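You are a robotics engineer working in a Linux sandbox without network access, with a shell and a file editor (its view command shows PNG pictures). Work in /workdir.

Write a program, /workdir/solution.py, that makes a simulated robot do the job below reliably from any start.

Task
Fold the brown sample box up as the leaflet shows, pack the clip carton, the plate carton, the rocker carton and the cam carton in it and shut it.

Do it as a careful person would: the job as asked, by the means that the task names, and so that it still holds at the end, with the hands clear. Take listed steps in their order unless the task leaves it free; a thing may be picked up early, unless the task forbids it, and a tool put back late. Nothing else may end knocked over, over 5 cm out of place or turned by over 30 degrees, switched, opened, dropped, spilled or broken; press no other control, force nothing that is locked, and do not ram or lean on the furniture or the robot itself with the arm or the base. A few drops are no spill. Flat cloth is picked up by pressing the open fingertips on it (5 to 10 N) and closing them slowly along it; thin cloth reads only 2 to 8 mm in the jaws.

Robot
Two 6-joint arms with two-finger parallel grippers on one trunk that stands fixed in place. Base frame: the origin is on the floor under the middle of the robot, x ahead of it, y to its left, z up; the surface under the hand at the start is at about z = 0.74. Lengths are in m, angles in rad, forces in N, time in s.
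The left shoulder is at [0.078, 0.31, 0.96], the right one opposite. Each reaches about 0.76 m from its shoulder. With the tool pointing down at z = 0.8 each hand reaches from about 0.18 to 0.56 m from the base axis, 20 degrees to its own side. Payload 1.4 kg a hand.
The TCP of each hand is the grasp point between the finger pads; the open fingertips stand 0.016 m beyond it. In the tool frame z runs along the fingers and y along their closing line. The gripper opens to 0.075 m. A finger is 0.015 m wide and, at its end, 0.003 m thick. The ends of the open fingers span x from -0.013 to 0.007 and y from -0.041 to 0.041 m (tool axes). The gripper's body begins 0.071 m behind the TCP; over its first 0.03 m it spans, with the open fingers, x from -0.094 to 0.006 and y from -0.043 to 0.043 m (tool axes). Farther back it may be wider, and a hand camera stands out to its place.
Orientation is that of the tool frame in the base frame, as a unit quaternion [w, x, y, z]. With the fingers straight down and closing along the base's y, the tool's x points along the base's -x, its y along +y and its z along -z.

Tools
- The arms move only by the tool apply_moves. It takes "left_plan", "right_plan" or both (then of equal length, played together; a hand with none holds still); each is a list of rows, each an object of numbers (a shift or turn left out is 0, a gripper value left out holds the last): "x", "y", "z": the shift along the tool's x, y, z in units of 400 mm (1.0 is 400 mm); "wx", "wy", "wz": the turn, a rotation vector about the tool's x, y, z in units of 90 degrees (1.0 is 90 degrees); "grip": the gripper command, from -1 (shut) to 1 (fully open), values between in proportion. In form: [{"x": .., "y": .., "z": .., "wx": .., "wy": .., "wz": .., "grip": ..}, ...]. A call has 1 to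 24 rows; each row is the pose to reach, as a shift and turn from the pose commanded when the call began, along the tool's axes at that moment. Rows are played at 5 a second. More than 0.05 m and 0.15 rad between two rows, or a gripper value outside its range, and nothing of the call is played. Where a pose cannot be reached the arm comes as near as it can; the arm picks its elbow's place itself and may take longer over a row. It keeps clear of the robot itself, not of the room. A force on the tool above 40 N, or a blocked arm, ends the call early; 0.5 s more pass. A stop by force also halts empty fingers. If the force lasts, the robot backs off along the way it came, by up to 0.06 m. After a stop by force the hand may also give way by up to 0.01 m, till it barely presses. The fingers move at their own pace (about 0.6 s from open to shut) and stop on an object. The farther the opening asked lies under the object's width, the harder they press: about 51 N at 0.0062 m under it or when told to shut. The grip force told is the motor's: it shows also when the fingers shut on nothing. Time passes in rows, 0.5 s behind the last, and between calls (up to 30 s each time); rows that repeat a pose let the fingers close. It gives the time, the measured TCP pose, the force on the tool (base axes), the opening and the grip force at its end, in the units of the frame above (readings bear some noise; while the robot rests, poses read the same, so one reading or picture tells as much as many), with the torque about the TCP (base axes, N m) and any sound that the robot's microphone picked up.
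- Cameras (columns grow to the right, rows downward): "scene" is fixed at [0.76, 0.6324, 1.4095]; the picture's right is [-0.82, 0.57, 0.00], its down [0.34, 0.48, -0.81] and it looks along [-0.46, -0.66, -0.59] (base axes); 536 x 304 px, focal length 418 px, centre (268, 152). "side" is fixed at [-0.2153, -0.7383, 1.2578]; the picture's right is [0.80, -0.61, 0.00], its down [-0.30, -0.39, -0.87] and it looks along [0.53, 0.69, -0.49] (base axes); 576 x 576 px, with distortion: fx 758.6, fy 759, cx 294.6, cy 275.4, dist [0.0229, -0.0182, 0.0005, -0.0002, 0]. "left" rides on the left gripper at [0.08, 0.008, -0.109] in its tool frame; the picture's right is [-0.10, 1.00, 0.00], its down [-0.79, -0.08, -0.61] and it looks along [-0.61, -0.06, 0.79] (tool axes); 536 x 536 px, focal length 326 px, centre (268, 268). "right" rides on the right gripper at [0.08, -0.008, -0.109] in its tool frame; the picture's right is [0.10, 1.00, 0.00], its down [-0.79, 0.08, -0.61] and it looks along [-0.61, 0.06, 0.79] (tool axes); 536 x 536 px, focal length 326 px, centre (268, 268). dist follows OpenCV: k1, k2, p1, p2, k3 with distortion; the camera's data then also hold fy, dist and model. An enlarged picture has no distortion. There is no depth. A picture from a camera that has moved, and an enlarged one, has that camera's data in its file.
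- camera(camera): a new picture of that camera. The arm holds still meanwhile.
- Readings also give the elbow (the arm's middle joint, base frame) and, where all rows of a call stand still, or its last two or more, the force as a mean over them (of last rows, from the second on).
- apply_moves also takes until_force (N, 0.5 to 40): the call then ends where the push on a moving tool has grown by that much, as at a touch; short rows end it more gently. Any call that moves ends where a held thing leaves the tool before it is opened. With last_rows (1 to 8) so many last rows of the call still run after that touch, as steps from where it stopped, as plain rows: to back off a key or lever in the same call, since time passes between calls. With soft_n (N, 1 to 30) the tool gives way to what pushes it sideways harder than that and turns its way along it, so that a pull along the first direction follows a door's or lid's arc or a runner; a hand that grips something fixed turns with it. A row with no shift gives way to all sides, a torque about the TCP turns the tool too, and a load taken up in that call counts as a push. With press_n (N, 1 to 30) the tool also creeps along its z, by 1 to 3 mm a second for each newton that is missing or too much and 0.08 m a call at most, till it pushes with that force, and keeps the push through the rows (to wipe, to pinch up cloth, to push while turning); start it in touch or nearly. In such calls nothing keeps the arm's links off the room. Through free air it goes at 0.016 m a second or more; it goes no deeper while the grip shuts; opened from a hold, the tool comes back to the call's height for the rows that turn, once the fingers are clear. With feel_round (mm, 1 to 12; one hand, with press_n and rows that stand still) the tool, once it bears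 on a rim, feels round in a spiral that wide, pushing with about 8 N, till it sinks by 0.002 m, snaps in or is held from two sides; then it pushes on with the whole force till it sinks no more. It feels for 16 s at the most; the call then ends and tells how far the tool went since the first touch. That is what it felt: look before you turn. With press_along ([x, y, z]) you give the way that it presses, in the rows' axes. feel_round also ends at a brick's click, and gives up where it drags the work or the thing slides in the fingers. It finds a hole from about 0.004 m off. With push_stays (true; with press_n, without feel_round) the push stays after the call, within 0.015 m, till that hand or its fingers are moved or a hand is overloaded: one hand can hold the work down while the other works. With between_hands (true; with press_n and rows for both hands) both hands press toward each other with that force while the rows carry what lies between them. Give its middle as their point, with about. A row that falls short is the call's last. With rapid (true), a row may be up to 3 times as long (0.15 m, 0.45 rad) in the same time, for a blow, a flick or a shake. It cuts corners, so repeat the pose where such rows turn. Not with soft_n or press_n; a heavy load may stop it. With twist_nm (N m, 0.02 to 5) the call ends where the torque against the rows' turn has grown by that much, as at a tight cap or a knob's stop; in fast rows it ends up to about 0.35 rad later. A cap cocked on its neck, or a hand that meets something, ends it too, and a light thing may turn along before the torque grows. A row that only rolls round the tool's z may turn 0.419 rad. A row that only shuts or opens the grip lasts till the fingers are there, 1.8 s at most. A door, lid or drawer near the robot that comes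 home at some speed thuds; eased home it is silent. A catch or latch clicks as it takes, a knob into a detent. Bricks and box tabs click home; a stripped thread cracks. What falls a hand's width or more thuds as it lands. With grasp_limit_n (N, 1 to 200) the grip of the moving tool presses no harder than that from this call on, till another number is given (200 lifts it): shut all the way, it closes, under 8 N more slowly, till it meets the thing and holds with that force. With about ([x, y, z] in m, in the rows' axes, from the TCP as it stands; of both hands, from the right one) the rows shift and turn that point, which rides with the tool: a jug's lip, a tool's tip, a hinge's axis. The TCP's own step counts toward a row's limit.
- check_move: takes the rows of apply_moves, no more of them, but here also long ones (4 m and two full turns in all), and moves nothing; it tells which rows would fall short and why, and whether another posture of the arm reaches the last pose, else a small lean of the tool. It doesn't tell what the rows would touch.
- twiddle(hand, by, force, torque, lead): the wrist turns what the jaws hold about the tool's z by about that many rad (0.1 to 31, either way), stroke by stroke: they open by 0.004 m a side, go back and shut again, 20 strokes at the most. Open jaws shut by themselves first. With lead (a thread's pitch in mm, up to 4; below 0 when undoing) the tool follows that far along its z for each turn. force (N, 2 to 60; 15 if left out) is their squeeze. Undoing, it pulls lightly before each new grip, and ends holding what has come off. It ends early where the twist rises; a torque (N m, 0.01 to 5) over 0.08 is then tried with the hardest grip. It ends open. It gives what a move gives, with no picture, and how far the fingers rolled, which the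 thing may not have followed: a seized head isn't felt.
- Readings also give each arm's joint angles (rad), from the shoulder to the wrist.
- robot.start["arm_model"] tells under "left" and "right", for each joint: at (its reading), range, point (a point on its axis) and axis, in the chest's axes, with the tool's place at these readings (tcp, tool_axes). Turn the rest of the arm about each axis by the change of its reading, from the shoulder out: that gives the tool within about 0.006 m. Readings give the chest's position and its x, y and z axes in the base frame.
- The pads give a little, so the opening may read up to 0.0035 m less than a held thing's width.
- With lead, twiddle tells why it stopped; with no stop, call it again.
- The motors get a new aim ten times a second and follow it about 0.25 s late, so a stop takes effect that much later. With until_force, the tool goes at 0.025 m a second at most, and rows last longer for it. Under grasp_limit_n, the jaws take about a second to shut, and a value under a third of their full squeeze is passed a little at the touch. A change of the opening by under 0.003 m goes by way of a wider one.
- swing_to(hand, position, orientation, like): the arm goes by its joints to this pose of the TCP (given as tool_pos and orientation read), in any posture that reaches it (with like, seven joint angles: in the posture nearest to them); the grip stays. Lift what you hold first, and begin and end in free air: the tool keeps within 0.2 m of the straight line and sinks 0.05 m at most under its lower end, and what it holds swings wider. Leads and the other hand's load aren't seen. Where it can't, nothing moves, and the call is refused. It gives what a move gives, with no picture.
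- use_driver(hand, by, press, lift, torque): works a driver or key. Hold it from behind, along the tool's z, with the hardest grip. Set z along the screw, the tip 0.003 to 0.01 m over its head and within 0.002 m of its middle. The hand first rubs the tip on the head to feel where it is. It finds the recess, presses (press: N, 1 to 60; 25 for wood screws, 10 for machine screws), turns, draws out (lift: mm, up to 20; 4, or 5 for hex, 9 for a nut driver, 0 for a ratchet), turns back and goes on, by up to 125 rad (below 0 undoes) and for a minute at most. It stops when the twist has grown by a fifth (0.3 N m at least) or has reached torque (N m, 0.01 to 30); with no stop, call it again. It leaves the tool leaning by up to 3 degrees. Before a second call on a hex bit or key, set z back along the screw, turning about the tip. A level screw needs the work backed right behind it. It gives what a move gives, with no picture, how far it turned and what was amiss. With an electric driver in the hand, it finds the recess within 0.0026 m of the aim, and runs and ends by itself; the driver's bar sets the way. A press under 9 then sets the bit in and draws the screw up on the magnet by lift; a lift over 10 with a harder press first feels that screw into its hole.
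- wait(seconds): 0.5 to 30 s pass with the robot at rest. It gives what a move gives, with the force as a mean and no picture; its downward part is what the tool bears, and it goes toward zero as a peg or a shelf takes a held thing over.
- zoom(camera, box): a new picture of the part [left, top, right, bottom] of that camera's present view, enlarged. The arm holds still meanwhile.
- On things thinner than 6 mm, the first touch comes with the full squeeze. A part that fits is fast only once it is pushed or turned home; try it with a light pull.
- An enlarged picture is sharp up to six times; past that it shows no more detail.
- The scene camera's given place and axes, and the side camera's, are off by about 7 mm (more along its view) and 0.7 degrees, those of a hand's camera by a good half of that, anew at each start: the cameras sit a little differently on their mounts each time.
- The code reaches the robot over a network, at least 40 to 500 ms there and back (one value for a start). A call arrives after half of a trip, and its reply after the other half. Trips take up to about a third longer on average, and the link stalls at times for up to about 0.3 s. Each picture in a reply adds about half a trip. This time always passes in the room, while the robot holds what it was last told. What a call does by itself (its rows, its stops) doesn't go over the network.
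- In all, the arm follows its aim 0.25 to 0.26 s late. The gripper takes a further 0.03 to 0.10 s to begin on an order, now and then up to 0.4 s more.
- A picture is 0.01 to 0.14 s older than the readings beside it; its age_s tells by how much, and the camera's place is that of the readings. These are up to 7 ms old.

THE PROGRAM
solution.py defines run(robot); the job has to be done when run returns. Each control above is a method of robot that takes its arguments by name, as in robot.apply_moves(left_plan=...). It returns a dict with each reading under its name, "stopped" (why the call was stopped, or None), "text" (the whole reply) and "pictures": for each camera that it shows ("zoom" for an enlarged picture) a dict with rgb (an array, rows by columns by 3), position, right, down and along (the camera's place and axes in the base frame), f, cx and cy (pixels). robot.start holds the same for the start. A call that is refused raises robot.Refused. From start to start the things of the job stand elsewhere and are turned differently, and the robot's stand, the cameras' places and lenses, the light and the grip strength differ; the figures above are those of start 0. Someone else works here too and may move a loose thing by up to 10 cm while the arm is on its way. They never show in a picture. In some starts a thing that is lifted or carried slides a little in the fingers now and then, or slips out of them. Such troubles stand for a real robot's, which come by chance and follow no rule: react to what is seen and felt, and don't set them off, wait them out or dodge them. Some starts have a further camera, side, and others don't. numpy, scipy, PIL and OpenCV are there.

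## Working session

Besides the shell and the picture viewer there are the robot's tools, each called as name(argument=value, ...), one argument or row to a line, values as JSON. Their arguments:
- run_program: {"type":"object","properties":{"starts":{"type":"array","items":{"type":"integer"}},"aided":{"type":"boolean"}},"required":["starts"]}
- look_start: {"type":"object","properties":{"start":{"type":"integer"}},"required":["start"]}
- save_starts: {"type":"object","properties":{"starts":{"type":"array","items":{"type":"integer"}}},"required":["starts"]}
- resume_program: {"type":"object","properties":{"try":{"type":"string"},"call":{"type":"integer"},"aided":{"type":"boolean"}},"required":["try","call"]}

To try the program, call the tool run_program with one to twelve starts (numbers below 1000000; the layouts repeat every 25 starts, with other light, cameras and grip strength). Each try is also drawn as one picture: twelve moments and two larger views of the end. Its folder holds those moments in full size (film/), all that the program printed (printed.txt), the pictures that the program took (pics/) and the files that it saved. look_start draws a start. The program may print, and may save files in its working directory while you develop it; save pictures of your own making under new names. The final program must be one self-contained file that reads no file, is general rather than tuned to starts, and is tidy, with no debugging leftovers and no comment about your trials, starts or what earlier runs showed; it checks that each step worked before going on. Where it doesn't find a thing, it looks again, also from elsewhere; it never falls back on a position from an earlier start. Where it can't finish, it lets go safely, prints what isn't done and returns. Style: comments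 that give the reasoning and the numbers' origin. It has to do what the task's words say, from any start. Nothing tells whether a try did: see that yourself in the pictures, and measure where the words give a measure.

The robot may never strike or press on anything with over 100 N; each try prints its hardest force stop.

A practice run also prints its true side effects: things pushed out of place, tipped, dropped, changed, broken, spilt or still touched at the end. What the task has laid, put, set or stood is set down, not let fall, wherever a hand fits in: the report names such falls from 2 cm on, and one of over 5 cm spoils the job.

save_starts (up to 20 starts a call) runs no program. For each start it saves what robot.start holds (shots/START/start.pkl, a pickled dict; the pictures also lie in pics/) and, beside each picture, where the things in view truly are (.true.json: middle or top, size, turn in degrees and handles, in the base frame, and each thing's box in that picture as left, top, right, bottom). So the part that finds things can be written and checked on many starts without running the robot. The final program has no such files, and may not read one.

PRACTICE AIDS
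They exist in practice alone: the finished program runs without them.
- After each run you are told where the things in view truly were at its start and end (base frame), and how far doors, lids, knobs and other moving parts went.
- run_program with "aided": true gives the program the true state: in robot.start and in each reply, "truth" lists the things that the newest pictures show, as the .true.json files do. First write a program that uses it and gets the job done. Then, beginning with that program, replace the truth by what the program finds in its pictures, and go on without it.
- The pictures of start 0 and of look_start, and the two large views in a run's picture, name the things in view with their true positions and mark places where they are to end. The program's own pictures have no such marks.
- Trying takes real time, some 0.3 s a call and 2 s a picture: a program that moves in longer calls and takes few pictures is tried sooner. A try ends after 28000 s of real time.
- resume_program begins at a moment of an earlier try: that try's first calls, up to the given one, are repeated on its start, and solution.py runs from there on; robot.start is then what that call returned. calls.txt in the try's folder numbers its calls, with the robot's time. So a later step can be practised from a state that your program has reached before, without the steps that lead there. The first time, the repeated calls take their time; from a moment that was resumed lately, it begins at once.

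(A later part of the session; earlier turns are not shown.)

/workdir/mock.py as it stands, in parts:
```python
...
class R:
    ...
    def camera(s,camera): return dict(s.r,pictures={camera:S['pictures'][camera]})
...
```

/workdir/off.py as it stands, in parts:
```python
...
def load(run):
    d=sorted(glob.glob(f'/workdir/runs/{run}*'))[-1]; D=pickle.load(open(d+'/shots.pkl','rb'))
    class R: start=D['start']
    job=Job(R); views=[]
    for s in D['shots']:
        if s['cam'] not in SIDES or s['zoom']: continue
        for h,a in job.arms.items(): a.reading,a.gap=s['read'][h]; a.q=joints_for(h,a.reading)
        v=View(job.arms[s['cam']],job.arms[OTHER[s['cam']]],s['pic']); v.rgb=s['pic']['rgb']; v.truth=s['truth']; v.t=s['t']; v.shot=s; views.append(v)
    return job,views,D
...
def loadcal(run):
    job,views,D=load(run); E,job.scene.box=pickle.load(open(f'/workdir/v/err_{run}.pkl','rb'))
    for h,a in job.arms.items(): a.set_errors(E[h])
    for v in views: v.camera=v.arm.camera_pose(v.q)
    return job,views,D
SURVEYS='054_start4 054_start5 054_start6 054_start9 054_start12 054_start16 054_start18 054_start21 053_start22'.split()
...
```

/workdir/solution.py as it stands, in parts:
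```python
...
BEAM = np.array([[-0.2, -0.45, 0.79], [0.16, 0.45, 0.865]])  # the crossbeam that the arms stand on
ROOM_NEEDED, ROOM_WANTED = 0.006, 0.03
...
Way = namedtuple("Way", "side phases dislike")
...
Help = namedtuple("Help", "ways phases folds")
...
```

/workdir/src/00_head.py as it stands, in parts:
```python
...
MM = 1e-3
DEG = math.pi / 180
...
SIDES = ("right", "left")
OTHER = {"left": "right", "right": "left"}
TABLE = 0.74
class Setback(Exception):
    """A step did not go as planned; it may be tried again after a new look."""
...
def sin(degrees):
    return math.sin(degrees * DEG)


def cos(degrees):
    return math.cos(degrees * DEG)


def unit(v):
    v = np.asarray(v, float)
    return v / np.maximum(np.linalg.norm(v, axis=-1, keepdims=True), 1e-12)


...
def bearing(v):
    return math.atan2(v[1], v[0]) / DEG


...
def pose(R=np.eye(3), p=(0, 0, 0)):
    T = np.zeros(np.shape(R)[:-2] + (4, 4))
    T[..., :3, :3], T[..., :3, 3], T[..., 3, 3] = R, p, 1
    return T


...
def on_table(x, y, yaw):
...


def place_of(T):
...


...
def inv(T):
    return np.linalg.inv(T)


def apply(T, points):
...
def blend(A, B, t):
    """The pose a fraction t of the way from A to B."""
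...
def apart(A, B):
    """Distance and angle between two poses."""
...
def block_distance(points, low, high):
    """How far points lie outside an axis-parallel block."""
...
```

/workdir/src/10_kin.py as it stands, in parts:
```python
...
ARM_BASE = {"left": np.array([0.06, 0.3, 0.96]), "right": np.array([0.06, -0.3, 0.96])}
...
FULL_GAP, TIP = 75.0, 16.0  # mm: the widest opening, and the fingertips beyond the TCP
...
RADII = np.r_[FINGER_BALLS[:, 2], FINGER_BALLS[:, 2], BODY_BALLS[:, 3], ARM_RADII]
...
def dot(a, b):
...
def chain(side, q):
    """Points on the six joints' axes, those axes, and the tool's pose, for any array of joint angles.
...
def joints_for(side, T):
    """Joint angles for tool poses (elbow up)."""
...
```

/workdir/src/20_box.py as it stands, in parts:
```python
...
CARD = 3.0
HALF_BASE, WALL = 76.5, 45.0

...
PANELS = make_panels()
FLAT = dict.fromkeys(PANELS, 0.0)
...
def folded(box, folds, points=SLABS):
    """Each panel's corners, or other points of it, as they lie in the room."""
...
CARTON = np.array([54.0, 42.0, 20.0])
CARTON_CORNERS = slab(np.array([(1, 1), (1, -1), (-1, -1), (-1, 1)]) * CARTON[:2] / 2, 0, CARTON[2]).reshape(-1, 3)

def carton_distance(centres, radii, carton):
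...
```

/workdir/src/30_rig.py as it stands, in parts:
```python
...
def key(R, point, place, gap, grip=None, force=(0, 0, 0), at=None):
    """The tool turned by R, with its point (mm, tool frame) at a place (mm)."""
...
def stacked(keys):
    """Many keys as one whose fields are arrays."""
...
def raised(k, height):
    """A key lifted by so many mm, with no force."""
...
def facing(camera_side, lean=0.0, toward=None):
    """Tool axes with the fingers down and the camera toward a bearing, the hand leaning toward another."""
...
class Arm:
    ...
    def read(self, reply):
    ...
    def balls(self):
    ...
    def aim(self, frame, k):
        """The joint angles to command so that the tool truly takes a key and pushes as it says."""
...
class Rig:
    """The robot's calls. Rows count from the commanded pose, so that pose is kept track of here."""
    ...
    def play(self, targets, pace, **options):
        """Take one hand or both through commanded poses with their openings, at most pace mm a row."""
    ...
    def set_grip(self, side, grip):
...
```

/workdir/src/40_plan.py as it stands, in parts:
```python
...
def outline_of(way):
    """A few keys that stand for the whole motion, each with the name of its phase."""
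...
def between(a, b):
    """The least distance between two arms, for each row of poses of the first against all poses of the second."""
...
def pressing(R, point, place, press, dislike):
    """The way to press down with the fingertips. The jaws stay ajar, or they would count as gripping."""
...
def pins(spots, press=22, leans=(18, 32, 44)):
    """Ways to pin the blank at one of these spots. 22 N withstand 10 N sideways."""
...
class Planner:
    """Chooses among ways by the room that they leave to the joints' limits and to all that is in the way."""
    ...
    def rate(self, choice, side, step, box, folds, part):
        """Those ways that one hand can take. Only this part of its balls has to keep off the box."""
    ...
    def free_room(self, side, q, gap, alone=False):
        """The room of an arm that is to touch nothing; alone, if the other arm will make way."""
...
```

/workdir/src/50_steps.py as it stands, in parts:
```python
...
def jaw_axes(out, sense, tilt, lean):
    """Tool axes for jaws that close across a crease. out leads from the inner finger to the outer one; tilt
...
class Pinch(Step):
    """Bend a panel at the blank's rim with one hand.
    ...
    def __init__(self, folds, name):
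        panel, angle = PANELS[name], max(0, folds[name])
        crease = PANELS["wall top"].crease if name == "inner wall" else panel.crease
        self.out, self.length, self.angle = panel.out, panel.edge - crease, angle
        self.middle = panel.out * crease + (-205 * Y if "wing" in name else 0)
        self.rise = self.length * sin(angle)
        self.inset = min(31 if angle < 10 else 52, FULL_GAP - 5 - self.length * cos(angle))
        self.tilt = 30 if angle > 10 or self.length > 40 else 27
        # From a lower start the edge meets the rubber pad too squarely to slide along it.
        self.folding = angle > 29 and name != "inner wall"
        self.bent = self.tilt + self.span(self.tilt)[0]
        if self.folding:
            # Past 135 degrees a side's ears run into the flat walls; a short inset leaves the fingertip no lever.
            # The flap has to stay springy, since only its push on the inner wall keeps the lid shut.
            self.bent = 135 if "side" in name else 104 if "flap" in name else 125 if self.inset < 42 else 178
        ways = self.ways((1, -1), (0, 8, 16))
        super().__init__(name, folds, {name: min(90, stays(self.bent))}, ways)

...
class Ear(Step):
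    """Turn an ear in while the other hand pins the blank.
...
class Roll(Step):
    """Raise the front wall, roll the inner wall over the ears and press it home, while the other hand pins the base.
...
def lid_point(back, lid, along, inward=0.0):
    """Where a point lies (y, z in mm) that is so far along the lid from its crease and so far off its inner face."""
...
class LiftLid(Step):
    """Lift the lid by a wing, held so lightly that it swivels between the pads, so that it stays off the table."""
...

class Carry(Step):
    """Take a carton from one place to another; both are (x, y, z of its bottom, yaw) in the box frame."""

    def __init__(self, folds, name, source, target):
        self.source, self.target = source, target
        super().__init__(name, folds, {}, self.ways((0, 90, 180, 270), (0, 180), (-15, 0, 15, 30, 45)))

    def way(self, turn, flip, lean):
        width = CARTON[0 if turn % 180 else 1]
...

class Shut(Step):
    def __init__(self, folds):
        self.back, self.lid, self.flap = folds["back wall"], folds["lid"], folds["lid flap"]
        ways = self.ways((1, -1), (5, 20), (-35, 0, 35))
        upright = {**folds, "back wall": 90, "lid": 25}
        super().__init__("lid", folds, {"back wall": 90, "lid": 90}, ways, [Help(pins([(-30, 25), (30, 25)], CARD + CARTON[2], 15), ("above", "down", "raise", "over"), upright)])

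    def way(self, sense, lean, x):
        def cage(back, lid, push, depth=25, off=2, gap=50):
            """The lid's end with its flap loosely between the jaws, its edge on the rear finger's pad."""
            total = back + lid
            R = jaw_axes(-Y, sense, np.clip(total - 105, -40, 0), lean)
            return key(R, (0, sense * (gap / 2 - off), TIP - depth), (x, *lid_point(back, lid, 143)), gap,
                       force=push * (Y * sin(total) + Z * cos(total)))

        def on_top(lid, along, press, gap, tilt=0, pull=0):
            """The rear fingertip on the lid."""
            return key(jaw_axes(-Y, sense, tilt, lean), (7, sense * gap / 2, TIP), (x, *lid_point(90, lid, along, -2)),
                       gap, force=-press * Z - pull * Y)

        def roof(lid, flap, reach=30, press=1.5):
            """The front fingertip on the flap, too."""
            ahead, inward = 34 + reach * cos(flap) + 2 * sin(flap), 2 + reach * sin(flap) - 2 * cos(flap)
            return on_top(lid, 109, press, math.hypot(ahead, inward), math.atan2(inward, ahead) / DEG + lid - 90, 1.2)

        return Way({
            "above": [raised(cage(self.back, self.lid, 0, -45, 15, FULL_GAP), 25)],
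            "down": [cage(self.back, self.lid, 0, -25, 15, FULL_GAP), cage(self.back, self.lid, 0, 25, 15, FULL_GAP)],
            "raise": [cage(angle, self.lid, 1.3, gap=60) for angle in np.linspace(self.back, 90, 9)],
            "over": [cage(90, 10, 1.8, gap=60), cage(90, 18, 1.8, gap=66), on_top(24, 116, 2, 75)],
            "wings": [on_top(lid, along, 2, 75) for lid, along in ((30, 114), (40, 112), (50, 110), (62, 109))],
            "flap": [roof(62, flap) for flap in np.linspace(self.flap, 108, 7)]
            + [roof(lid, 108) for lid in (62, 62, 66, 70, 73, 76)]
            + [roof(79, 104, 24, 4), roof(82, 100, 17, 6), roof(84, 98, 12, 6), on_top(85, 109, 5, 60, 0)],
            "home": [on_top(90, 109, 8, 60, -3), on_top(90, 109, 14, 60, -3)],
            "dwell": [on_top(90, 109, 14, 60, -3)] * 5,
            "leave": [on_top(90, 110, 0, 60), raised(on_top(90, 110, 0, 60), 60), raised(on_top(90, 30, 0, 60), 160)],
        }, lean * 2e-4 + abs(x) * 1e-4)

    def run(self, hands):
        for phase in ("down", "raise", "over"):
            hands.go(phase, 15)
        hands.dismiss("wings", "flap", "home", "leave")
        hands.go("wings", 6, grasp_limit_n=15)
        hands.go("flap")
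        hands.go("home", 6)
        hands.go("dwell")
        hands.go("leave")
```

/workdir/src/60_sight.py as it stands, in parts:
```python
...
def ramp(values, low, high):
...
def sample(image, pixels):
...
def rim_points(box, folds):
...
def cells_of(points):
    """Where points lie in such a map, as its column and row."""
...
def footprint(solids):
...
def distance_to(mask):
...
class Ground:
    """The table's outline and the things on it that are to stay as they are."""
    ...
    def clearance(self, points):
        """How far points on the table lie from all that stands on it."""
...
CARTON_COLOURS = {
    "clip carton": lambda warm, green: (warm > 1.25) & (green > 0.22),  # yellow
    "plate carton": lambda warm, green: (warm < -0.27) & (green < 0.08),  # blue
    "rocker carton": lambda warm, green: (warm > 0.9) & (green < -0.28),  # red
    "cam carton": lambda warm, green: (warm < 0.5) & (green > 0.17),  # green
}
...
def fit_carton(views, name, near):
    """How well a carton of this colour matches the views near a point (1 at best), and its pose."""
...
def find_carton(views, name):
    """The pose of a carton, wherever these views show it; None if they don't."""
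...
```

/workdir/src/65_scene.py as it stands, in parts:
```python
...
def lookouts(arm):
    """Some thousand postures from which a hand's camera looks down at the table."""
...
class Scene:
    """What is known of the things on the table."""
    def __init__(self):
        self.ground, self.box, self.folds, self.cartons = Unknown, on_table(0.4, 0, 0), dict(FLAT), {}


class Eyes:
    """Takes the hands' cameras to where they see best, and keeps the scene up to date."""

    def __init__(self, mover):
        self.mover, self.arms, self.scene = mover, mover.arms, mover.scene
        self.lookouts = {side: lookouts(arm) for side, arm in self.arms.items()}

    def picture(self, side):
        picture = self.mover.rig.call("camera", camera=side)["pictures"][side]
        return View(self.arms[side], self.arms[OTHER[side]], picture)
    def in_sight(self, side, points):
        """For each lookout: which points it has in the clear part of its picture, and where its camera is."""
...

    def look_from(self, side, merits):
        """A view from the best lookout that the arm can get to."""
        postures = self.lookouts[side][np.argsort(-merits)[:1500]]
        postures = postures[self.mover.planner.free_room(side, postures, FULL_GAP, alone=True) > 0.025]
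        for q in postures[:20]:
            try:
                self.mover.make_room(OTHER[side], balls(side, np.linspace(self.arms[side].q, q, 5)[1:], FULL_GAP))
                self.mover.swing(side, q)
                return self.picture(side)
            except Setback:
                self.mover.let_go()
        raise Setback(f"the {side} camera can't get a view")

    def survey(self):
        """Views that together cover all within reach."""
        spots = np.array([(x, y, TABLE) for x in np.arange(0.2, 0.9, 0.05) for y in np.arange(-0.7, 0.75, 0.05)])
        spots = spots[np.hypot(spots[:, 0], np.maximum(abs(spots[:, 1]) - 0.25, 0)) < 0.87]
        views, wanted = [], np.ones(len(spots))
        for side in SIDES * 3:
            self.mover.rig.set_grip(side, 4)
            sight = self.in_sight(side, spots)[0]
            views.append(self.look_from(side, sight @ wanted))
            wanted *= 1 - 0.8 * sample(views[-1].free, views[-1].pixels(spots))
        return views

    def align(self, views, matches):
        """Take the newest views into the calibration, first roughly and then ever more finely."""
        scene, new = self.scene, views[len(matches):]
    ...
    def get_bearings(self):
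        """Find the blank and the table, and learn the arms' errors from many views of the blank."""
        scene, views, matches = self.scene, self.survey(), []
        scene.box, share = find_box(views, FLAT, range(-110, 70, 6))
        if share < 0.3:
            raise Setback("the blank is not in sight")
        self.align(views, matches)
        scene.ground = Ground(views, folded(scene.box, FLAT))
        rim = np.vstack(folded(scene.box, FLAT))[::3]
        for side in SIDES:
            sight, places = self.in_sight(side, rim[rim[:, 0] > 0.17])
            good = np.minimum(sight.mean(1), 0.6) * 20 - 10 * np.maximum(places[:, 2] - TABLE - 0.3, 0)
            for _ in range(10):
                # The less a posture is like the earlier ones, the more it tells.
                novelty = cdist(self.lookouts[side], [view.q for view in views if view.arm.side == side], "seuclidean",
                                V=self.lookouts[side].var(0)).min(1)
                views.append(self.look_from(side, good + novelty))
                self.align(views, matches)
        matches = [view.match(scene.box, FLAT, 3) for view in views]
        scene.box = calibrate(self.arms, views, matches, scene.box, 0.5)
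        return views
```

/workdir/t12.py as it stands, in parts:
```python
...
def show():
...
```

```bash
cd /workdir && python3 - <<'EOF'
s=open('src/50_steps.py').read()
a=s.index("class Carry(Step):")
s=s[:a]+'''class Shut(Step):
    """Stand the back wall up and lay the lid over, its wings inside the sides and its flap inside the inner wall.

    The flap stands out too far to go in by itself. So while the rear fingertip takes the lid down,
    the front one curls the flap under until its edge is behind the inner wall.
    """

    ALONG = 109  # mm from the lid's crease to the rear fingertip

    def __init__(self, folds):
        self.back, self.lid, self.flap = folds["back wall"], folds["lid"], folds["lid flap"]
        pin = Help(pins(tuple((x, y + 3, CARD + CARTON[2]) for x, y in SLOTS[2:]), 15),
                   ("above", "down", "raise", "over"), {**folds, "back wall": 90, "lid": 25})
        ways = self.ways((1, -1), (5, 20), (-35, 0, 35), (-40, -20))
        super().__init__("lid", folds, {"back wall": 90, "lid": 90, "lid flap": 85}, ways, [pin])

    def way(self, sense, lean, x, under):
        def cage(back, lid, push, depth=25, off=2, gap=60):
            """The lid's end with its flap loosely between the jaws, its edge on the rear finger's pad."""
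            total = back + lid
            R = jaw_axes(-Y, sense, np.clip(total - 105, under, 0), lean)
            return key(R, (0, sense * (gap / 2 - off), TIP - depth), (x, *lid_point(back, lid, LID)), gap,
                       force=push * (Y * sin(total) + Z * cos(total)))

        def on_top(lid, press, gap, tilt=0, pull=0, along=self.ALONG):
            """The rear fingertip on the lid."""
            return key(jaw_axes(-Y, sense, tilt, lean), (7, sense * gap / 2, TIP), (x, *lid_point(90, lid, along, -2)),
                       gap, force=-press * Z - pull * Y)

        def roof(lid, flap, reach=30, press=1.5):
            """The front fingertip on the flap, too."""
            ahead, inward = LID - self.ALONG + reach * cos(flap) + 2 * sin(flap), 2 + reach * sin(flap) - 2 * cos(flap)
            return on_top(lid, press, math.hypot(ahead, inward), math.atan2(inward, ahead) / DEG + lid - 90, 1.2)

        done = on_top(90, 0, 38, -15)
        return Way({
            "above": [raised(cage(self.back, self.lid, 0, -45, 15, FULL_GAP), 25)],
            "down": [cage(self.back, self.lid, 0, depth, 15, FULL_GAP) for depth in (-25, 25)],
            "raise": [cage(angle, self.lid, 1.3) for angle in np.linspace(self.back, 90, 9)],
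            "over": [cage(90, 10, 1.8), cage(90, 18, 1.8, gap=66), on_top(24, 2, FULL_GAP, along=116)],
            "wings": [on_top(lid, 2, FULL_GAP, along=along) for lid, along in ((30, 114), (40, 112), (50, 110), (62, 109))],
            "flap": [roof(62, flap) for flap in np.linspace(self.flap, 108, 7)]
            + [roof(lid, 108) for lid in (62, 62, 66, 70, 73, 76)]
            + [roof(79, 106, 26, 2), roof(81, 104, 20, 2.5), roof(81, 102, 12, 2.5), on_top(82, 2.5, 38, -15)],
            "home": [on_top(90, 6, 38, -15)] * 5,
            "leave": [done, raised(done, 60), raised(on_top(90, 0, 38, along=30), 160)],
        }, lean * 2e-4 + abs(x) * 1e-4 + (under + 40) * 3e-4)

    def run(self, hands):
        for phase in ("down", "raise", "over"):
            hands.go(phase, 15)
        hands.dismiss("wings", "flap", "home", "leave")
        hands.go("wings", 6, grasp_limit_n=15)
        hands.go("flap")
        hands.go("home", 6)
        hands.go("leave")


# ---------------------------------------------------------------- moving things

class Carry(Step):
    """Take a carton from one pose to another, both in the box frame."""

    def __init__(self, folds, name, source, target):
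        self.source, self.target = source, target
        super().__init__(name, folds, {}, self.ways((0, 90, 180, 270), (0, 180), (-15, 0, 15, 30, 45)))

    def way(self, turn, flip, lean):
        width = CARTON[0 if turn % 180 else 1]

        def at(carton, yaw, gap, grip=None, press=0):
            return key(carton[:3, :3] @ facing(yaw, lean), (0, 0, TIP - 6), carton[:3, 3] / MM + 11 * Z, gap, grip, -press * Z)

        take, put = at(self.source, turn, width, 0), at(self.target, turn + flip, width, 0)
        wide, loose = at(self.source, turn, width + 20), at(self.target, turn + flip, width + 7)
        return Way({
            "above": [raised(wide, 70)],
            "down": [wide],
            "grip": [take] * 3,
            "lift": [raised(take, 75)],
            "over": [raised(put, 75)],
            "lower": [raised(put, 8), at(self.target, turn + flip, width, 0, 2)],
            "open": [loose],
            "leave": [raised(loose, 70)],
        }, abs(lean) * 2e-4 + (0.015 if turn % 180 else 0))

    def run(self, hands):
        hands.go("down", 15)
        hands.go("grip", 6, grasp_limit_n=25)
        hands.go("lift", 15)
        hands.expect_gap(CARTON[1] - 5)
        hands.swing("over")
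        hands.expect_gap(CARTON[1] - 5)
        hands.go("lower", 8)
        hands.go("open")
        hands.go("leave", 15)


class Drag(Step):
    """Draw a carton that is too far off to be gripped over the table with a fingertip."""

    keeps_off = slice(None)

    def __init__(self, folds, name, source, target):
        self.source, self.target = source, target
        self.moves = np.array([np.eye(4), target @ inv(source)])
        super().__init__(name, folds, {}, pins((tuple(source[:3, 3] / MM + CARTON[2] * Z),), 4, (25, 45, 54, 62)))

    def run(self, hands):
        hands.drag()


class Slide(Step):
    """Slide the box over the table under a fingertip of each hand: the pads grip card twice as well as the table does."""

    keeps_off = slice(None)

    def __init__(self, folds, move, packed):
        self.moves = np.array([np.eye(4), move])
        front = tuple((*carton[:2, 3] / MM, CARD + CARTON[2]) for carton in packed) or ((0, 20, CARD), (0, -25, CARD))
        rear = ((0, -150, CARD), (0, -215, CARD))
        if folds["front wall"] < 15:
            front, rear = ((0, 40, CARD), (0, 110, CARD)), rear + ((0, -90, CARD), (0, -30, CARD))
        super().__init__("box", folds, {}, pins(front, 6), [Help(pins(rear, 6), None, folds)])

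    def run(self, hands):
        hands.drag()


def next_fold(folds):
    """The leaflet's next step for a box that is folded so far; None once it is shut."""
    if folds["front wall"] < 80:
        for name in ("right side", "left side"):
            if folds[name] < 68:
                return Pinch(folds, name)
        for name in ("left back ear", "right back ear", "left front ear", "right front ear"):
            if folds[name] < 80:
                return Ear(folds, name)
        lifted = folds["front wall"] + folds["wall top"] + folds["inner wall"] > 24
        return Roll(folds) if lifted else Pinch(folds, "inner wall")
    if folds["lid"] < 30:
        for name, enough in (("right lid wing", 83), ("left lid wing", 83), ("lid flap", 48)):
            if folds[name] < enough:
                return Pinch(folds, name)
    if folds["back wall"] < 12:
        return LiftLid(folds)
    return Shut(folds) if folds["back wall"] + folds["lid"] < 175 else None


def agenda(folds):
    """All the steps that are left, if each goes as planned."""
    step = next_fold(folds)
    return [step] + agenda({**folds, **step.result}) if step else []


'''
s=s.replace('''        panel, angle = PANELS[name], max(0, folds[name])
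        crease = PANELS["wall top"].crease if name == "inner wall" else panel.crease
''','''        panel, angle, crease = PANELS[name], max(0, folds[name]), PANELS[name].crease
        if name == "inner wall":
            angle, crease = angle + folds["wall top"], PANELS["wall top"].crease
''').replace('self.folding = angle > 29 and name != "inner wall"','self.folding = angle > (20 if "flap" in name else 29) and name != "inner wall"')
open('src/50_steps.py','w').write(s)

s=open('src/20_box.py').read()
s=s.replace("HALF_BASE, WALL = 76.5, 45.0","HALF_BASE, WALL, LID = 76.5, 45.0, 143.0")
s=s.replace('''CARTON_CORNERS = ''','''SLOTS = ((-32, -32), (32, -32), (32, 22), (-32, 22))  # they leave room for the fingers, the wings and the flap
CARTON_CORNERS = ''')
open('src/20_box.py','w').write(s)

s=open('src/65_scene.py').read()
s=s.replace('''dict(FLAT), {}
''','''dict(FLAT), {}

    @property
    def packed(self):
        """The cartons that lie in the box, with their poses in its frame."""
        local = {name: inv(self.box) @ carton for name, carton in self.cartons.items()}
        return {name: T for name, T in local.items() if self.folds["front wall"] > 80 and abs(T[:2, 3]).max() < HALF_BASE * MM}

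    def move_box(self, box):
        self.cartons.update({name: box @ T for name, T in self.packed.items()})
        self.box = box
''')
s=s.replace("scene.ground = Ground(views, folded(scene.box, FLAT))","scene.ground = Ground(views, scene.box, folded(scene.box, FLAT))")
a=s.index("        return views\n\n\n") if "        return views\n\n\n" in s else None
s=s.rstrip('\n')
assert s.endswith("        return views")
s=s[:-len("        return views")]+'''        scene.cartons = {name: carton for name in CARTON_COLOURS if (carton := find_carton(views, name)) is not None}
        own_things = folded(scene.box, FLAT) + [apply(carton, CARTON_CORNERS) for carton in scene.cartons.values()]
        scene.ground = Ground(views, scene.box, own_things)

    def views_of(self, points):
        """Ever more views of some points, each from another direction."""
        middle, views = points.mean(0), []
        sights = {side: self.in_sight(side, points) for side in SIDES}
        while True:
            merits = {}
            for side, (sight, places) in sights.items():
                earlier = [-Z] + [unit(view.camera[:3, 3] - middle) for view in views]
                novelty = np.minimum(cdist(unit(places - middle), earlier).min(1), 0.7)
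                travel = abs(self.lookouts[side] - self.arms[side].q).max(1)
                merits[side] = 10 * sight.mean(1) + 4 * novelty - 8 * np.linalg.norm(places - middle, axis=1) - 0.2 * travel
            side = max(SIDES, key=lambda side: merits[side].max())
            views.append(self.look_from(side, merits[side], middle))
            yield views

    def look_at_box(self, name, earlier):
        scene = self.scene
        half = ("lid" in name or "back" in name)
        points = np.vstack([corners for panel, corners in zip(PANELS, folded(scene.box, scene.folds))
                            if panel == name or ("lid" in panel if "lid" in name else "side" in panel or "front" in panel)])
        for views in itertools.islice(self.views_of(points[::3]), 2):
            pass
        self.track(views, name, earlier)
        self.note_cartons(views)

    def note_cartons(self, views):
        """Bring up to date the cartons whose places these views show."""
        for name, carton in list(self.scene.cartons.items()):
            if name not in self.scene.packed:
                score, found = fit_carton(views, name, carton[:2, 3])
                if score > 0.52:
                    self.scene.cartons[name] = found

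    def look_at_carton(self, name):
        near = self.scene.cartons.pop(name)
        for views in itertools.islice(self.views_of(apply(near, CARTON_CORNERS * (3, 4, 1))), 3):
            found = find_carton(views, name)
            if found is not None:
                self.scene.cartons[name] = found
                return


'''
s=s.replace("def look_from(self, side, merits):","def look_from(self, side, merits, target=None):")
s=s.replace('''                self.mover.make_room(OTHER[side], balls(side, np.linspace(self.arms[side].q, q, 5)[1:], FULL_GAP))
''','''                needed = balls(side, np.linspace(self.arms[side].q, q, 5)[1:], FULL_GAP)
                if target is not None:
                    needed = np.vstack([needed, needed[-1:] + 0.7 * (target - needed[-1, 0])])
                self.mover.make_room(OTHER[side], needed)
''')
open('src/65_scene.py','w').write(s)
EOF
cat > src/70_job.py <<'EOF'
# ---------------------------------------------------------------- doing a step

class Mover:
    """Takes the arms through free air."""

    def __init__(self, robot):
        self.rig, self.scene = Rig(robot), Scene()
        self.arms = self.rig.arms
        self.planner = Planner(self.arms, self.scene)

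    def swing(self, side, goal):
        route = self.planner.route(side, goal)
        if route is None:
            raise Setback(f"no clear way for the {side} arm")
        for q in route:
            self.rig.swing(side, q)

    def make_room(self, side, needed):
        """Take an arm aside if it is near these balls of the other one."""
        if between(self.arms[side].balls[None], needed)[0] < 0.04:
            rests = self.planner.rests(side)
            room = np.minimum(between(balls(side, rests, FULL_GAP), needed) - 0.03,
                              self.planner.free_room(side, rests, FULL_GAP))
            self.swing(side, rests[np.minimum(room, 0.03).argmax()])

    def sweep_of(self, side, frames, keys):
        """The balls of an arm on its way to these keys and at them."""
        q = joints_for(side, np.array([self.arms[side].pose] + [frame @ k.T for frame in frames for k in keys]))
        return balls(side, np.vstack([np.linspace(q[0], q[1], 5)[1:], q[2:]]), FULL_GAP)

    def approach(self, side, frame, first):
        if first.grip < self.arms[side].grip:
            self.rig.set_grip(side, first.grip)
        self.swing(side, self.arms[side].aim(frame, first))
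        self.rig.set_grip(side, first.grip)

    def let_go(self):
        """After a stop: take the force off, open the jaws and lift the hands clear of the work."""
        def gently(arm, T, gap):
            with contextlib.suppress(Setback):
                self.rig.play({arm.side: [(T, gap)]}, 12)

        low = [arm for arm in self.arms.values() if arm.pose[2, 3] < TABLE + 0.1]
        for arm in low:
            gently(arm, arm.reading, arm.grip)
        for arm in sorted(low, key=lambda arm: -arm.gap):
            gap = FULL_GAP if arm.gap > 6 else 12
            gently(arm, arm.command, gap)
            for _ in range(3):
                if arm.pose[2, 3] < TABLE + 0.08:
                    gently(arm, pose(p=Z * (TABLE + 0.11 - arm.pose[2, 3])) @ arm.command, gap)


class Hands:
    """Both hands at work on one step."""

    FRICTION = 0.45  # of card on this table

    def __init__(self, mover, eyes, step, plan):
        self.mover, self.rig, self.eyes, self.step, self.plan = mover, mover.rig, eyes, step, plan
        self.frame, self.side, self.helper, self.pressing = mover.scene.box, plan.side, OTHER[plan.side], {}

    def perform(self):
        frames = self.frame @ self.step.moves
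        if self.plan.helps:
            self.mover.make_room(self.side, self.sweep(self.helper, self.plan.helps[0]))
            self.press(0)
        else:
            self.mover.make_room(self.helper, self.mover.sweep_of(self.side, frames, [k for _, k in outline_of(self.plan.way)]))
        self.arrive(self.side, self.plan.way)
        self.step.run(self)
        if self.pressing:
            self.mover.make_room(self.side, self.sweep(self.helper, self.pressing[self.helper], "above"))
            self.let_up()

    def sweep(self, side, way, *phases):
        return self.mover.sweep_of(side, [self.frame], [k for phase, k in outline_of(way) if phase in phases or not phases])

    def arrive(self, side, way):
        self.mover.approach(side, self.frame, way.phases["above"][0])
        self.eyes.confirm(side, self.step.name)

    def go(self, phase, pace=25, **options):
        self.rig.go(self.frame, {self.side: self.plan.way.phases[phase]}, pace, **options)

    def swing(self, phase):
        self.mover.swing(self.side, self.rig.arms[self.side].aim(self.frame, self.plan.way.phases[phase][-1]))

    def expect_gap(self, least):
        if self.rig.arms[self.side].gap < least:
            raise Setback(f"the {self.step.name} is not in the jaws")

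    def put_down(self, side, way):
        self.pressing[side], (down,) = way, way.phases["down"]
        self.rig.go(self.frame, {side: [raised(down, 10)]})
        self.rig.go(self.frame, {side: [raised(down, 0), down._replace(force=down.force / 4), down]}, 6)

    def press(self, which):
        """The helping hand takes up one of its parts."""
        self.let_up()
        way = self.plan.helps[which]
        if which == 0:
            self.arrive(self.helper, way)
        else:
            self.mover.approach(self.helper, self.frame, way.phases["above"][0])
        self.put_down(self.helper, way)

    def let_up(self):
        keys = {side: [raised(way.phases["down"][0], height) for height in (0, 10)] + way.phases["above"]
                for side, way in self.pressing.items()}
        self.pressing = {}
        if keys:
            self.rig.go(self.frame, keys, 15)

    def dismiss(self, *phases):
        """The helping hand lets go and gets out of the way of these phases."""
        self.let_up()
        self.mover.make_room(self.helper, self.sweep(self.side, self.plan.way, *phases))

    def drag(self):
        """Press, and take the fingertips along the step's move.

        The soft arms trail by centimetres, so they are led by the friction to expect and then by what is still missing.
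        """
        self.put_down(self.side, self.plan.way)
        move, downs = self.step.moves[-1], {side: way.phases["down"][0] for side, way in self.pressing.items()}
        goals = {side: apply(move @ k.T, k.at) for side, k in downs.items()}
        leads = dict.fromkeys(downs, np.zeros(3))

        def along(side, part):
            k = downs[side]
            pull = -self.FRICTION * k.force[2] * unit(goals[side] - apply(k.T, k.at))
            return k._replace(T=pose(p=leads[side]) @ blend(np.eye(4), move, part) @ k.T, force=k.force + pull)

        for parts in (np.linspace(0, 1, 5), [1], [1], [1]):
            self.rig.go(self.frame, {side: [along(side, part) for part in parts] for side in downs}, 8)
            missing = {side: (goals[side] - apply(inv(self.frame) @ self.rig.arms[side].pose, k.at)) * (1, 1, 0)
                       for side, k in downs.items()}
            if not 0.003 < max(map(np.linalg.norm, missing.values())) < 0.05:
                break
            leads = {side: leads[side] + missing[side] for side in downs}
        self.frame = self.frame @ pose(p=-np.mean(list(missing.values()), 0)) @ move
        self.rig.go(self.frame, {side: [k] for side, k in downs.items()}, 10)
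        self.let_up()


# ---------------------------------------------------------------- where to put things

class Layout:
    """Finds places on the table for the box and the cartons."""

    BOX_PLACES = np.array([on_table(*place) for place in itertools.product(
        np.arange(0.26, 0.61, 0.02), np.arange(-0.3, 0.25, 0.03), range(-70, 31, 10))])
    CARTON_SPOTS = np.array([(x, y, TABLE) for x in np.arange(0.24, 0.62, 0.02) for y in np.arange(-0.6, 0.6, 0.02)])

    def __init__(self, planner):
        self.planner, self.scene = planner, planner.scene

    def is_free(self, boxes):
        """Whether the box would lie on the table and clear of all that is to stay as it is."""
        def placed(points):
            return points @ np.swapaxes(boxes[:, :3, :3], 1, 2) + boxes[:, None, :3, 3]

        ground, rim = self.scene.ground, placed(rim_points(np.eye(4), self.scene.folds)[::4])
        clear = np.minimum(ground.clearance(rim), block_distance(rim, *BEAM)).min(1) > 0.008
        return clear & (ground.on_table(placed(np.outer((0.06, 0, -0.13), Y))) > (0.03, 0.05, 0.02)).all(1)

    def place_for(self, steps):
        """A place for the box at which the first of these steps can be done, and as many as may be after it."""
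        box, best = self.scene.box, (0, None)
        for place in self.BOX_PLACES[self.is_free(self.BOX_PLACES)]:
            merit, ease = 0, 1
            for step in steps:
                ease = min(ease, ramp(self.planner.plan(step, place).room, 0, 2.5 * ROOM_NEEDED) ** 3)
                merit += ease
                if merit + ease * (len(steps) - 1 - steps.index(step)) <= best[0] or not ease:
                    break
            merit /= 1 + np.dot(apart(box, place), (1, 0.2))
            if merit > best[0]:
                best = merit, place
        if best[1] is None:
            raise Setback(f"the {steps[0].name} is out of reach wherever the box lies")
        return best[1]

    def slide_toward(self, goal):
        """A slide that takes the box to a goal, or as far toward it as the hands can follow."""
        scene, options = self.scene, []
        for part in (1, 0.5, 0.25):
            step = Slide(scene.folds, blend(np.eye(4), inv(scene.box) @ goal, part), scene.packed.values())
            options.append((step, self.planner.plan(step, scene.box)))
            if options[-1][1].room > ROOM_NEEDED:
                break
        return max(options, key=lambda option: option[1].room)

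    def zone(self, step, plan, box):
        """Centres and radii of balls that fill the space which a step takes up just above the table."""
        parts = [(plan.side, plan.way)] + [(OTHER[plan.side], way) for way in plan.helps]
        keys = [(side, stacked([k for _, k in outline_of(way)])) for side, way in parts]
        centres = np.vstack([balls(side, joints_for(side, box @ move @ k.T), k.gap) for side, k in keys for move in step.moves])
        centres, radii = centres.reshape(-1, 3), np.tile(RADII, len(centres))
        if step.name == "box":
            rim = np.vstack([rim_points(box @ blend(*step.moves, part), step.folds)[::3] for part in np.linspace(0.25, 1, 4)])
            centres, radii = np.vstack([centres, rim]), np.r_[radii, np.full(len(rim), -0.002)]
        low = centres[:, 2] - radii < TABLE + 0.03
        return centres[low], radii[low]

    def moves_of(self, name, merit_of):
        """Steps with their plans that take a carton to free spots on the table, the best spots first."""
        scene, spots = self.scene, self.CARTON_SPOTS
        source, others = scene.cartons[name], [(9, 9, 9)] + [T[:3, 3] for other, T in scene.cartons.items() if other != name]
        to_box = distance_to(footprint(folded(scene.box, scene.folds)))

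        def room(points):
            return np.minimum.reduce([scene.ground.on_table(points), scene.ground.clearance(points),
                                      sample(to_box, cells_of(points)), cdist(points, others).min(1) - 0.035])

        spots = spots[room(spots) > 0.045]
        stretch = np.maximum(cdist(spots[:, :2], [base[:2] for base in ARM_BASE.values()]).min(1) - 0.45, 0)
        merits = merit_of(spots) + np.minimum(room(spots), 0.07) - stretch
        spots = [spots[i] for i in np.argsort(-merits)[:120:2] if np.isfinite(merits[i])]
        carries = (Carry(scene.folds, name, inv(scene.box) @ source, inv(scene.box) @ on_table(*spot[:2], yaw))
                   for spot in spots for yaw in (0, -45, 45))
        drags = (Drag(scene.folds, name, inv(scene.box) @ source, inv(scene.box) @ pose(source[:3, :3], spot))
                 for spot in sorted(spots, key=lambda spot: np.linalg.norm(spot - source[:3, 3]))
                 if room(np.linspace(source[:3, 3], spot, 12)[3:]).min() > 0.025)
        for step in itertools.chain(carries, drags):
            plan = self.planner.plan(step, scene.box)
            if plan.room > ROOM_NEEDED:
                yield step, plan

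    def clearing(self, centres, radii):
        """A move for a carton that lies within these balls; None if there is none."""
        def merit_of(spots):
            room = (cdist(spots[:, :2], centres[:, :2]) - radii).min(1)
            return np.where(room > 0.045, np.minimum(room, 0.12), -np.inf)

        blocking = [name for name, carton in self.scene.cartons.items()
                    if name not in self.scene.packed and carton_distance(centres, radii, carton).min(initial=1) < 0.003]
        return next((move for name in blocking for move in self.moves_of(name, merit_of)), None)

    def packing(self):
        """The next move toward having all the cartons in the box."""
        scene, packed = self.scene, self.scene.packed
        slots = [pose(p=np.array((*slot, CARD)) * MM) for slot in SLOTS]
        slots = [slot for slot in slots if all(apart(slot, carton)[0] > 0.035 for carton in packed.values())]

        def stowing(name, source):
            steps = [Carry(scene.folds, name, source, slot) for slot in slots]
            return min(((step, self.planner.plan(step, scene.box)) for step in steps), key=lambda move: move[1].cost)

        def nearness(spots):
            return -np.linalg.norm(spots - scene.box[:3, 3], axis=-1) / 2

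        loose = sorted(scene.cartons.keys() - packed.keys(), key=lambda name: -nearness(scene.cartons[name][:3, 3]))
        for name in loose:
            step, plan = stowing(name, inv(scene.box) @ scene.cartons[name])
            if plan.room > ROOM_NEEDED:
                return step, plan
        for name in loose:
            for step, plan in self.moves_of(name, nearness):
                if isinstance(step, Drag) or stowing(name, step.target)[1].room > 2 * ROOM_NEEDED:
                    return step, plan
        raise Setback("out of reach: " + ", ".join(loose))


# ---------------------------------------------------------------- the job

class Job:
    def __init__(self, robot):
        self.mover = Mover(robot)
        self.scene, self.planner = self.mover.scene, self.mover.planner
        self.eyes, self.layout = Eyes(self.mover), Layout(self.planner)
        self.goals = {}

    def choose(self):
        """The next step and its plan; None if the job is done."""
        scene, steps = self.scene, agenda(self.scene.folds)
        if not steps:
            return None
        # A packed box is hard to slide, so the lid is lifted only where it can be shut as well.
        due = steps[:2] if isinstance(steps[0], LiftLid) else steps[:1]
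        plans = [self.planner.plan(step, scene.box) for step in due]
        move, place = (due[0], plans[0]), scene.box
        if min(plan.room for plan in plans) < ROOM_NEEDED:
            if due[0].name not in self.goals:
                self.goals[due[0].name] = self.layout.place_for(steps)
            place = self.goals[due[0].name]
            if np.dot(apart(place, scene.box), (1, 0.1)) > 0.008 or plans[0].room < 0:
                move = self.layout.slide_toward(place)
        if move[1].room < 0:
            raise Setback(f"the {move[0].name} is out of reach")
        if isinstance(move[0], Shut) and len(scene.packed) < len(CARTON_COLOURS):
            return self.layout.packing()
        return self.layout.clearing(*self.layout.zone(*move, scene.box)) or move

    def attempt(self, step, plan):
        scene, earlier = self.scene, (self.scene.box, dict(self.scene.folds))
        try:
            Hands(self.mover, self.eyes, step, plan).perform()
            scene.folds.update(step.result)
            if step.name == "box":
                scene.move_box(scene.box @ step.moves[-1])
            elif step.name in scene.cartons:
                scene.cartons[step.name] = scene.box @ step.target
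        except Setback as setback:
            print(f"{step.name}: {setback}")
            self.mover.let_go()
        if step.name in scene.cartons:
            self.eyes.look_at_carton(step.name)
        else:
            self.eyes.look_at_box(step.name, earlier)

    def work(self):
        for _ in range(70):
            move = self.choose()
            if move is None:
                return
            self.attempt(*move)


EOF
sed -i 's/job=Job(R); views=\[\]/job=Job(R); job.arms=job.mover.arms; views=[]/' off.py
cat > t23.py <<'EOF'
"""dry run of the whole job's planning"""
from off import *
def describe(w):
    R=list(w.phases.values())[1][0].T; return f'cam {bearing(R[:,0]):.0f} lean {math.acos(-R[2,2]*.99999)/DEG:.0f}'
for run in sys.argv[1:]:
    run=[r for r in SURVEYS if r.endswith('start'+run)][0]
    job,views,D=loadcal(run); sc=job.scene; T=views[-1].truth; t0=time.time()
    sc.cartons={n:on_table(*T[n]['centre'][:2],T[n]['yaw']) for n in CARTON_COLOURS}
    sc.ground=Ground(views[:26],sc.box,folded(sc.box,FLAT)+[apply(c,CARTON_CORNERS) for c in sc.cartons.values()])
    out=[f'## {run} {place_of(sc.box).round(2)}']
    for i in range(50):
        t=time.time()
        try: m=job.choose()
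        except Setback as e: out.append('SETBACK '+str(e)); break
        if m is None: break
        step,plan=m; sc.folds.update(step.result); x=''
        if step.name=='box': sc.move_box(sc.box@step.moves[-1]); x='(%.2f %.2f %.0f)'%tuple(place_of(sc.box))
        elif step.name in sc.cartons: sc.cartons[step.name]=sc.box@step.target; x='IN' if step.name in sc.packed else '(%.2f %.2f)'%tuple(place_of(sc.cartons[step.name])[:2])
        n=type(step).__name__
        out.append(f"{n if n in('Slide','Drag','Roll','Shut','LiftLid') else ''}{'' if n in('Slide','Roll','Shut','LiftLid') else step.name[:4] if 'carton' in step.name else ''.join(w[0] for w in step.name.split())}{x}:{plan.side[0]}{plan.room/MM:.0f}"+(f'[{time.time()-t:.0f}s]' if time.time()-t>3 else ''))
    print(*out,f'total {time.time()-t0:.0f}s',flush=True)
EOF
timeout 560 python3 t23.py 4 6 & timeout 560 python3 t23.py 5 12; wait
```

```text
## 054_start5 [  0.43  -0.08 -69.56] rs:r12 rs:r13 rs:r14 ls:r33 ls:r37 ls:r37 lbe:r41 rbe:r26 lfe:r21 rfe:l32 Slide(0.42 -0.09 -20):l30[47s] iw:l31 iw:l30 Roll:l9 rlw:r21 rlw:r26 rlw:r32 llw:r11 llw:r17 llw:r24 lf:r33 lf:r37 lf:r37 LiftLid:r16 platIN:l27 clipIN:l8 cam IN:l46 Dragrock(0.56 0.16):l36[5s] rockIN:l26 Shut:r7 total 61s
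## 054_start4 [  0.41  -0.09 -24.56] rock(0.34 -0.52):r8[16s] Slide(0.42 -0.12 -60):l35 rs:r29 rs:r30 rs:r34 ls:r21 ls:r26 ls:r28 lbe:r40 rbe:r28 lfe:r28 rfe:l33 Slide(0.36 -0.09 -60):r23[35s] iw:r21 iw:r39 Roll:l14 Slide(0.52 -0.09 -60):l29[12s] rlw:r31 rlw:r35 rlw:r39 llw:r24 llw:r30 llw:r37 lf:r30 lf:r36 lf:r43 Slide(0.40 -0.06 -10):l32[25s] LiftLid:r18 platIN:l8 cam IN:l8 rockIN:r15 SETBACK out of reach: clip carton total 101s
## 054_start12 [ 0.26  0.24 -0.57] plat(0.42 0.52):l27[89s] Slide(0.38 0.15 0):l40 rs:l25 rs:l29 rs:l33 ls:l21 ls:l25 ls:l25 lbe:r41 rbe:r41 lfe:l34 rfe:l49 iw:l50 iw:l50 Slide(0.44 0.03 0):l46[99s] Roll:l14 rlw:r52 rlw:r33 rlw:r39 llw:r52 llw:r47 llw:r44 Slide(0.40 0.06 20):l28[22s] lf:r23 lf:r26 lf:r26 LiftLid:r22 clipIN:l13 cam IN:l33 platIN:l23 rockIN:l22 Shut:r23 total 219s
## 054_start6 [ 0.47 -0.23 -4.1 ] rs:r15 rs:r14 rs:r11 plat(0.38 0.22):l39[179s] cam (0.34 0.42):l20 Slide(0.42 -0.12 -0):l30 ls:r24 ls:r24 ls:r29 lbe:r32 rbe:r30 lfe:l22 rfe:l23 iw:r27 iw:r37 Roll:l9 rlw:r22 rlw:r26 rlw:r33 llw:r52 llw:r47 llw:r44 lf:r52 lf:r47 lf:r44 LiftLid:r30 rockIN:l26 clipIN:l23 platIN:l20 cam IN:l8 Shut:r25 total 186s
```

```bash
cd /workdir && sed -i 's/angle > (20 if "flap" in name else 29) and/angle > 29 and/; s/104 if "flap" in name/108 if "flap" in name/' src/50_steps.py && cat > t24.py <<'EOF'
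from off import *
import cProfile,pstats
job,views,D=loadcal('054_start6'); sc=job.scene; T=views[-1].truth
sc.cartons={n:on_table(*T[n]['centre'][:2],T[n]['yaw']) for n in CARTON_COLOURS}
sc.ground=Ground(views[:26],sc.box,folded(sc.box,FLAT)+[apply(c,CARTON_CORNERS) for c in sc.cartons.values()])
t=time.time(); A=agenda(FLAT); print('agenda',time.time()-t, job.layout.is_free(job.layout.BOX_PLACES).sum()); B=on_table(.42,-.12,0)
pr=cProfile.Profile(); pr.enable()
for s in A: t=time.time(); p=job.planner.plan(s,B); print(s.name,round((time.time()-t)*1000),end='; ')
pr.disable(); pstats.Stats(pr).sort_stats('tottime').print_stats(10)
EOF
python3 t24.py | cut -c1-600 | grep -v '^$'
```

```text
agenda 0.6002557277679443 937
right side 5; right side 5; right side 5; left side 6; left side 6; left side 6; left back ear 44; right back ear 43; left front ear 52; right front ear 62; inner wall 5; inner wall 5; front wall 131; right lid wing 7; right lid wing 7; right lid wing 7; left lid wing 7; left lid wing 7; left lid wing 8; lid flap 5; lid flap 6; lid flap 6; back wall 34; lid 37;          109030 function calls in 0.504 seconds
   Ordered by: internal time
   List reduced from 160 to 10 due to restriction <10>
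   ncalls  tottime  percall  cumtime  percall filename:lineno(function)
     4543    0.100    0.000    0.100    0.000 {method 'reduce' of 'numpy.ufunc' objects}
       27    0.064    0.002    0.064    0.002 {built-in method scipy.spatial._distance_pybind.cdist_euclidean}
      496    0.052    0.000    0.110    0.000 /workdir/src/00_head.py:106(block_distance)
       27    0.044    0.002    0.136    0.005 /workdir/src/40_plan.py:31(between)
      462    0.036    0.000    0.036    0.000 /workdir/src/00_head.py:86(apply)
       68    0.015    0.000    0.043    0.001 /workdir/src/10_kin.py:96(balls)
      102    0.015    0.000    0.015    0.000 {built-in method scipy.ndimage._nd_image.geometric_transform}
      136    0.012    0.000    0.025    0.000 /workdir/src/10_kin.py:32(chain)
       57    0.010    0.000    0.362    0.006 /workdir/src/40_plan.py:73(rate)
```

```bash
cd /workdir && python3 - <<'EOF'
s=open('src/70_job.py').read()
a=s.index("        box, best = self.scene.box, (0, None)"); b=s.index("    def slide_toward")
s=s[:a]+'''        def merit(place, room_of):
            total, ease = 0, 1
            for step in steps:
                ease = min(ease, ramp(room_of(step, place), 0, 2.5 * ROOM_NEEDED) ** 3)
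                total += ease
                if ease < 0.1:
                    break
            return total / (1 + np.dot(apart(self.scene.box, place), (1, 0.2)))

        def alone(step, place):
            rated = [self.planner.rate(step.choice, side, step, place, step.folds, step.keeps_off) for side in SIDES]
            return max([-1, *rated[0].room, *rated[1].room])

        # Planning the helping hand is slow, so it is left for the places that the working hand likes.
        steps = steps[:1] + list({step.name: step for step in steps[1:]}.values())
        places = self.BOX_PLACES[self.is_free(self.BOX_PLACES)]
        hopes, merits = np.array([merit(place, alone) for place in places]), np.zeros(len(places))
        for i in np.argsort(-hopes):
            if hopes[i] <= 1.1 * merits.max() or np.count_nonzero(merits > 0.7) > 20:
                break
            merits[i] = merit(places[i], lambda step, place: self.planner.plan(step, place).room)
        if not merits.any():
            raise Setback(f"the {steps[0].name} is out of reach wherever the box lies")
        return places[merits.argmax()]

'''+s[b:]
s=s.replace("range(-70, 31, 10))])","range(-70, 31, 10))])[::2]")
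s=s.replace("np.arange(-0.6, 0.6, 0.02)])","np.arange(-0.3, 0.5, 0.02)])")
open('src/70_job.py','w').write(s)
EOF
timeout 570 python3 t23.py 9 16 18 & timeout 570 python3 t23.py 21 22 6; wait
```

```text
## 054_start9 [  0.52  -0.03 -51.92] rs:r25 rs:r25 rs:r24 Slide(0.40 -0.09 -50):l30[10s] ls:r26 ls:r30 ls:r34 lbe:r38 rbe:r21 lfe:r23 rfe:l26 iw:l6 iw:l14 Slide(0.40 -0.06 -20):l44[8s] Roll:l9 Slide(0.42 -0.03 -20):l33[8s] rlw:r23 rlw:r29 rlw:r35 llw:r17 llw:r23 llw:r25 lf:r33 lf:r37 lf:r37 Slide(0.38 -0.06 -10):l33[5s] LiftLid:r21 clipIN:l27 rockIN:l24 cam IN:l16 plat(0.44 0.08):l8 platIN:l21 Shut:r18 total 39s
## 054_start21 [ 0.39 -0.22 15.55] cam (0.48 0.24):l25[13s] Slide(0.42 -0.15 20):l31 rs:r21 rs:r23 rs:r25 ls:r42 ls:r49 ls:r41 lbe:r34 rbe:r59 lfe:l54 rfe:l39 iw:r50 iw:r50 Slide(0.42 -0.12 10):l36[23s] plat(0.48 0.14):l48 Roll:l9 rlw:r41 rlw:r22 rlw:r16 llw:r28 llw:r35 llw:r42 lf:r42 lf:r45 lf:r44 LiftLid:r25 platIN:l23 clipIN:r24 cam IN:l26 Dragrock(0.54 -0.06):l14[4s] rockIN:r46 Shut:r25 total 47s
## 053_start22 [  0.26  -0.2  -36.51] clip(0.54 0.26):l17 plat(0.58 0.34):l19 rock(0.46 0.22):l19 cam (0.54 0.18):l30 Slide(0.40 -0.00 -40):l30 rs:r27 rs:r28 rs:r33 ls:r17 ls:r21 ls:r25 lbe:r26 rbe:r13 Slide(0.34 -0.09 -40):l35[10s] lfe:r22 rfe:l28 iw:r49 iw:r49 Roll:l14 Slide(0.48 0.06 -40):l25[5s] rlw:r18 rlw:r25 rlw:r31 llw:r7 llw:r12 llw:r20 lf:r15 lf:r21 lf:r26 Slide(0.36 -0.00 -40):l25[6s] LiftLid:r22 Slide(0.30 -0.03 -0):l1 rockIN:l14 cam IN:l23 clipIN:l27 plat(0.44 -0.06):l14 platIN:r29 Shut:r20 total 36s
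## 054_start16 [  0.31  -0.09 -59.99] plat(0.28 -0.30):l8[4s] cam (0.48 0.24):l18 Slide(0.40 0.03 -70):l30 rs:l17 rs:l18 rs:l22 ls:r28 ls:r32 ls:r29 lbe:r31 rbe:r19 lfe:r15 rfe:l23 iw:l14 iw:l29 plat(0.42 0.18):l8[18s] Slide(0.38 -0.09 -40):l32 Roll:l14 Slide(0.48 0.06 -40):l36[8s] rlw:r33 rlw:r40 rlw:r44 llw:r6 llw:r10 llw:r18 lf:r34 lf:r39 lf:r40 Slide(0.36 -0.00 -40):l26[6s] LiftLid:r16 Slide(0.30 -0.06 -10):l1[4s] platIN:l14 cam IN:l14 clipIN:l7 Dragrock(0.52 -0.02):l30[5s] rockIN:r17 Shut:r12 total 53s
## 054_start6 [ 0.47 -0.23 -4.1 ] rs:r15 rs:r14 rs:r11 plat(0.34 0.20):l59[29s] cam (0.34 0.30):l38 Slide(0.42 -0.12 10):l30 ls:r38 ls:r49 ls:r41 lbe:r59 rbe:r32 lfe:l57 rfe:l29 iw:r52 iw:r28 Roll:l9 rlw:r42 rlw:r23 rlw:r17 llw:r34 llw:r44 llw:r44 lf:r52 lf:r47 lf:r44 LiftLid:r25 rockIN:l26 platIN:l8 clipIN:l8 cam (0.36 0.02):l20 cam IN:r58 Shut:r25 total 37s
## 054_start18 [  0.27  -0.16 -73.06] clip(0.54 0.28):l33[4s] plat(0.54 0.20):l46 rock(0.60 0.12):l44 Slide(0.40 0.03 -70):l34 rs:l17 rs:l18 rs:l22 cam (0.24 -0.30):r16 ls:l23 ls:l22 ls:l22 lbe:r31 rbe:r15 lfe:r18 rfe:l32 plat(0.46 0.22):l19[7s] rock(0.60 0.22):l29 Slide(0.46 0.03 -40):l32 iw:l28 iw:l35 cam (0.26 0.02):r7[11s] Slide(0.36 -0.06 -40):l32 Roll:l14 Slide(0.46 0.03 -40):l32[6s] rlw:r19 rlw:r26 rlw:r32 llw:r20 llw:r25 llw:r25 lf:r9 lf:r15 lf:r20 Slide(0.38 -0.03 -40):l25[5s] LiftLid:r20 cam (0.48 0.14):l9 Slide(0.36 -0.02 -28):l1 Slide(0.33 -0.01 -9):l1 Slide(0.32 -0.01 1):l1 cam IN:l39 platIN:l14 rockIN:l17 clipIN:l23 Shut:r7 total 46s
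```

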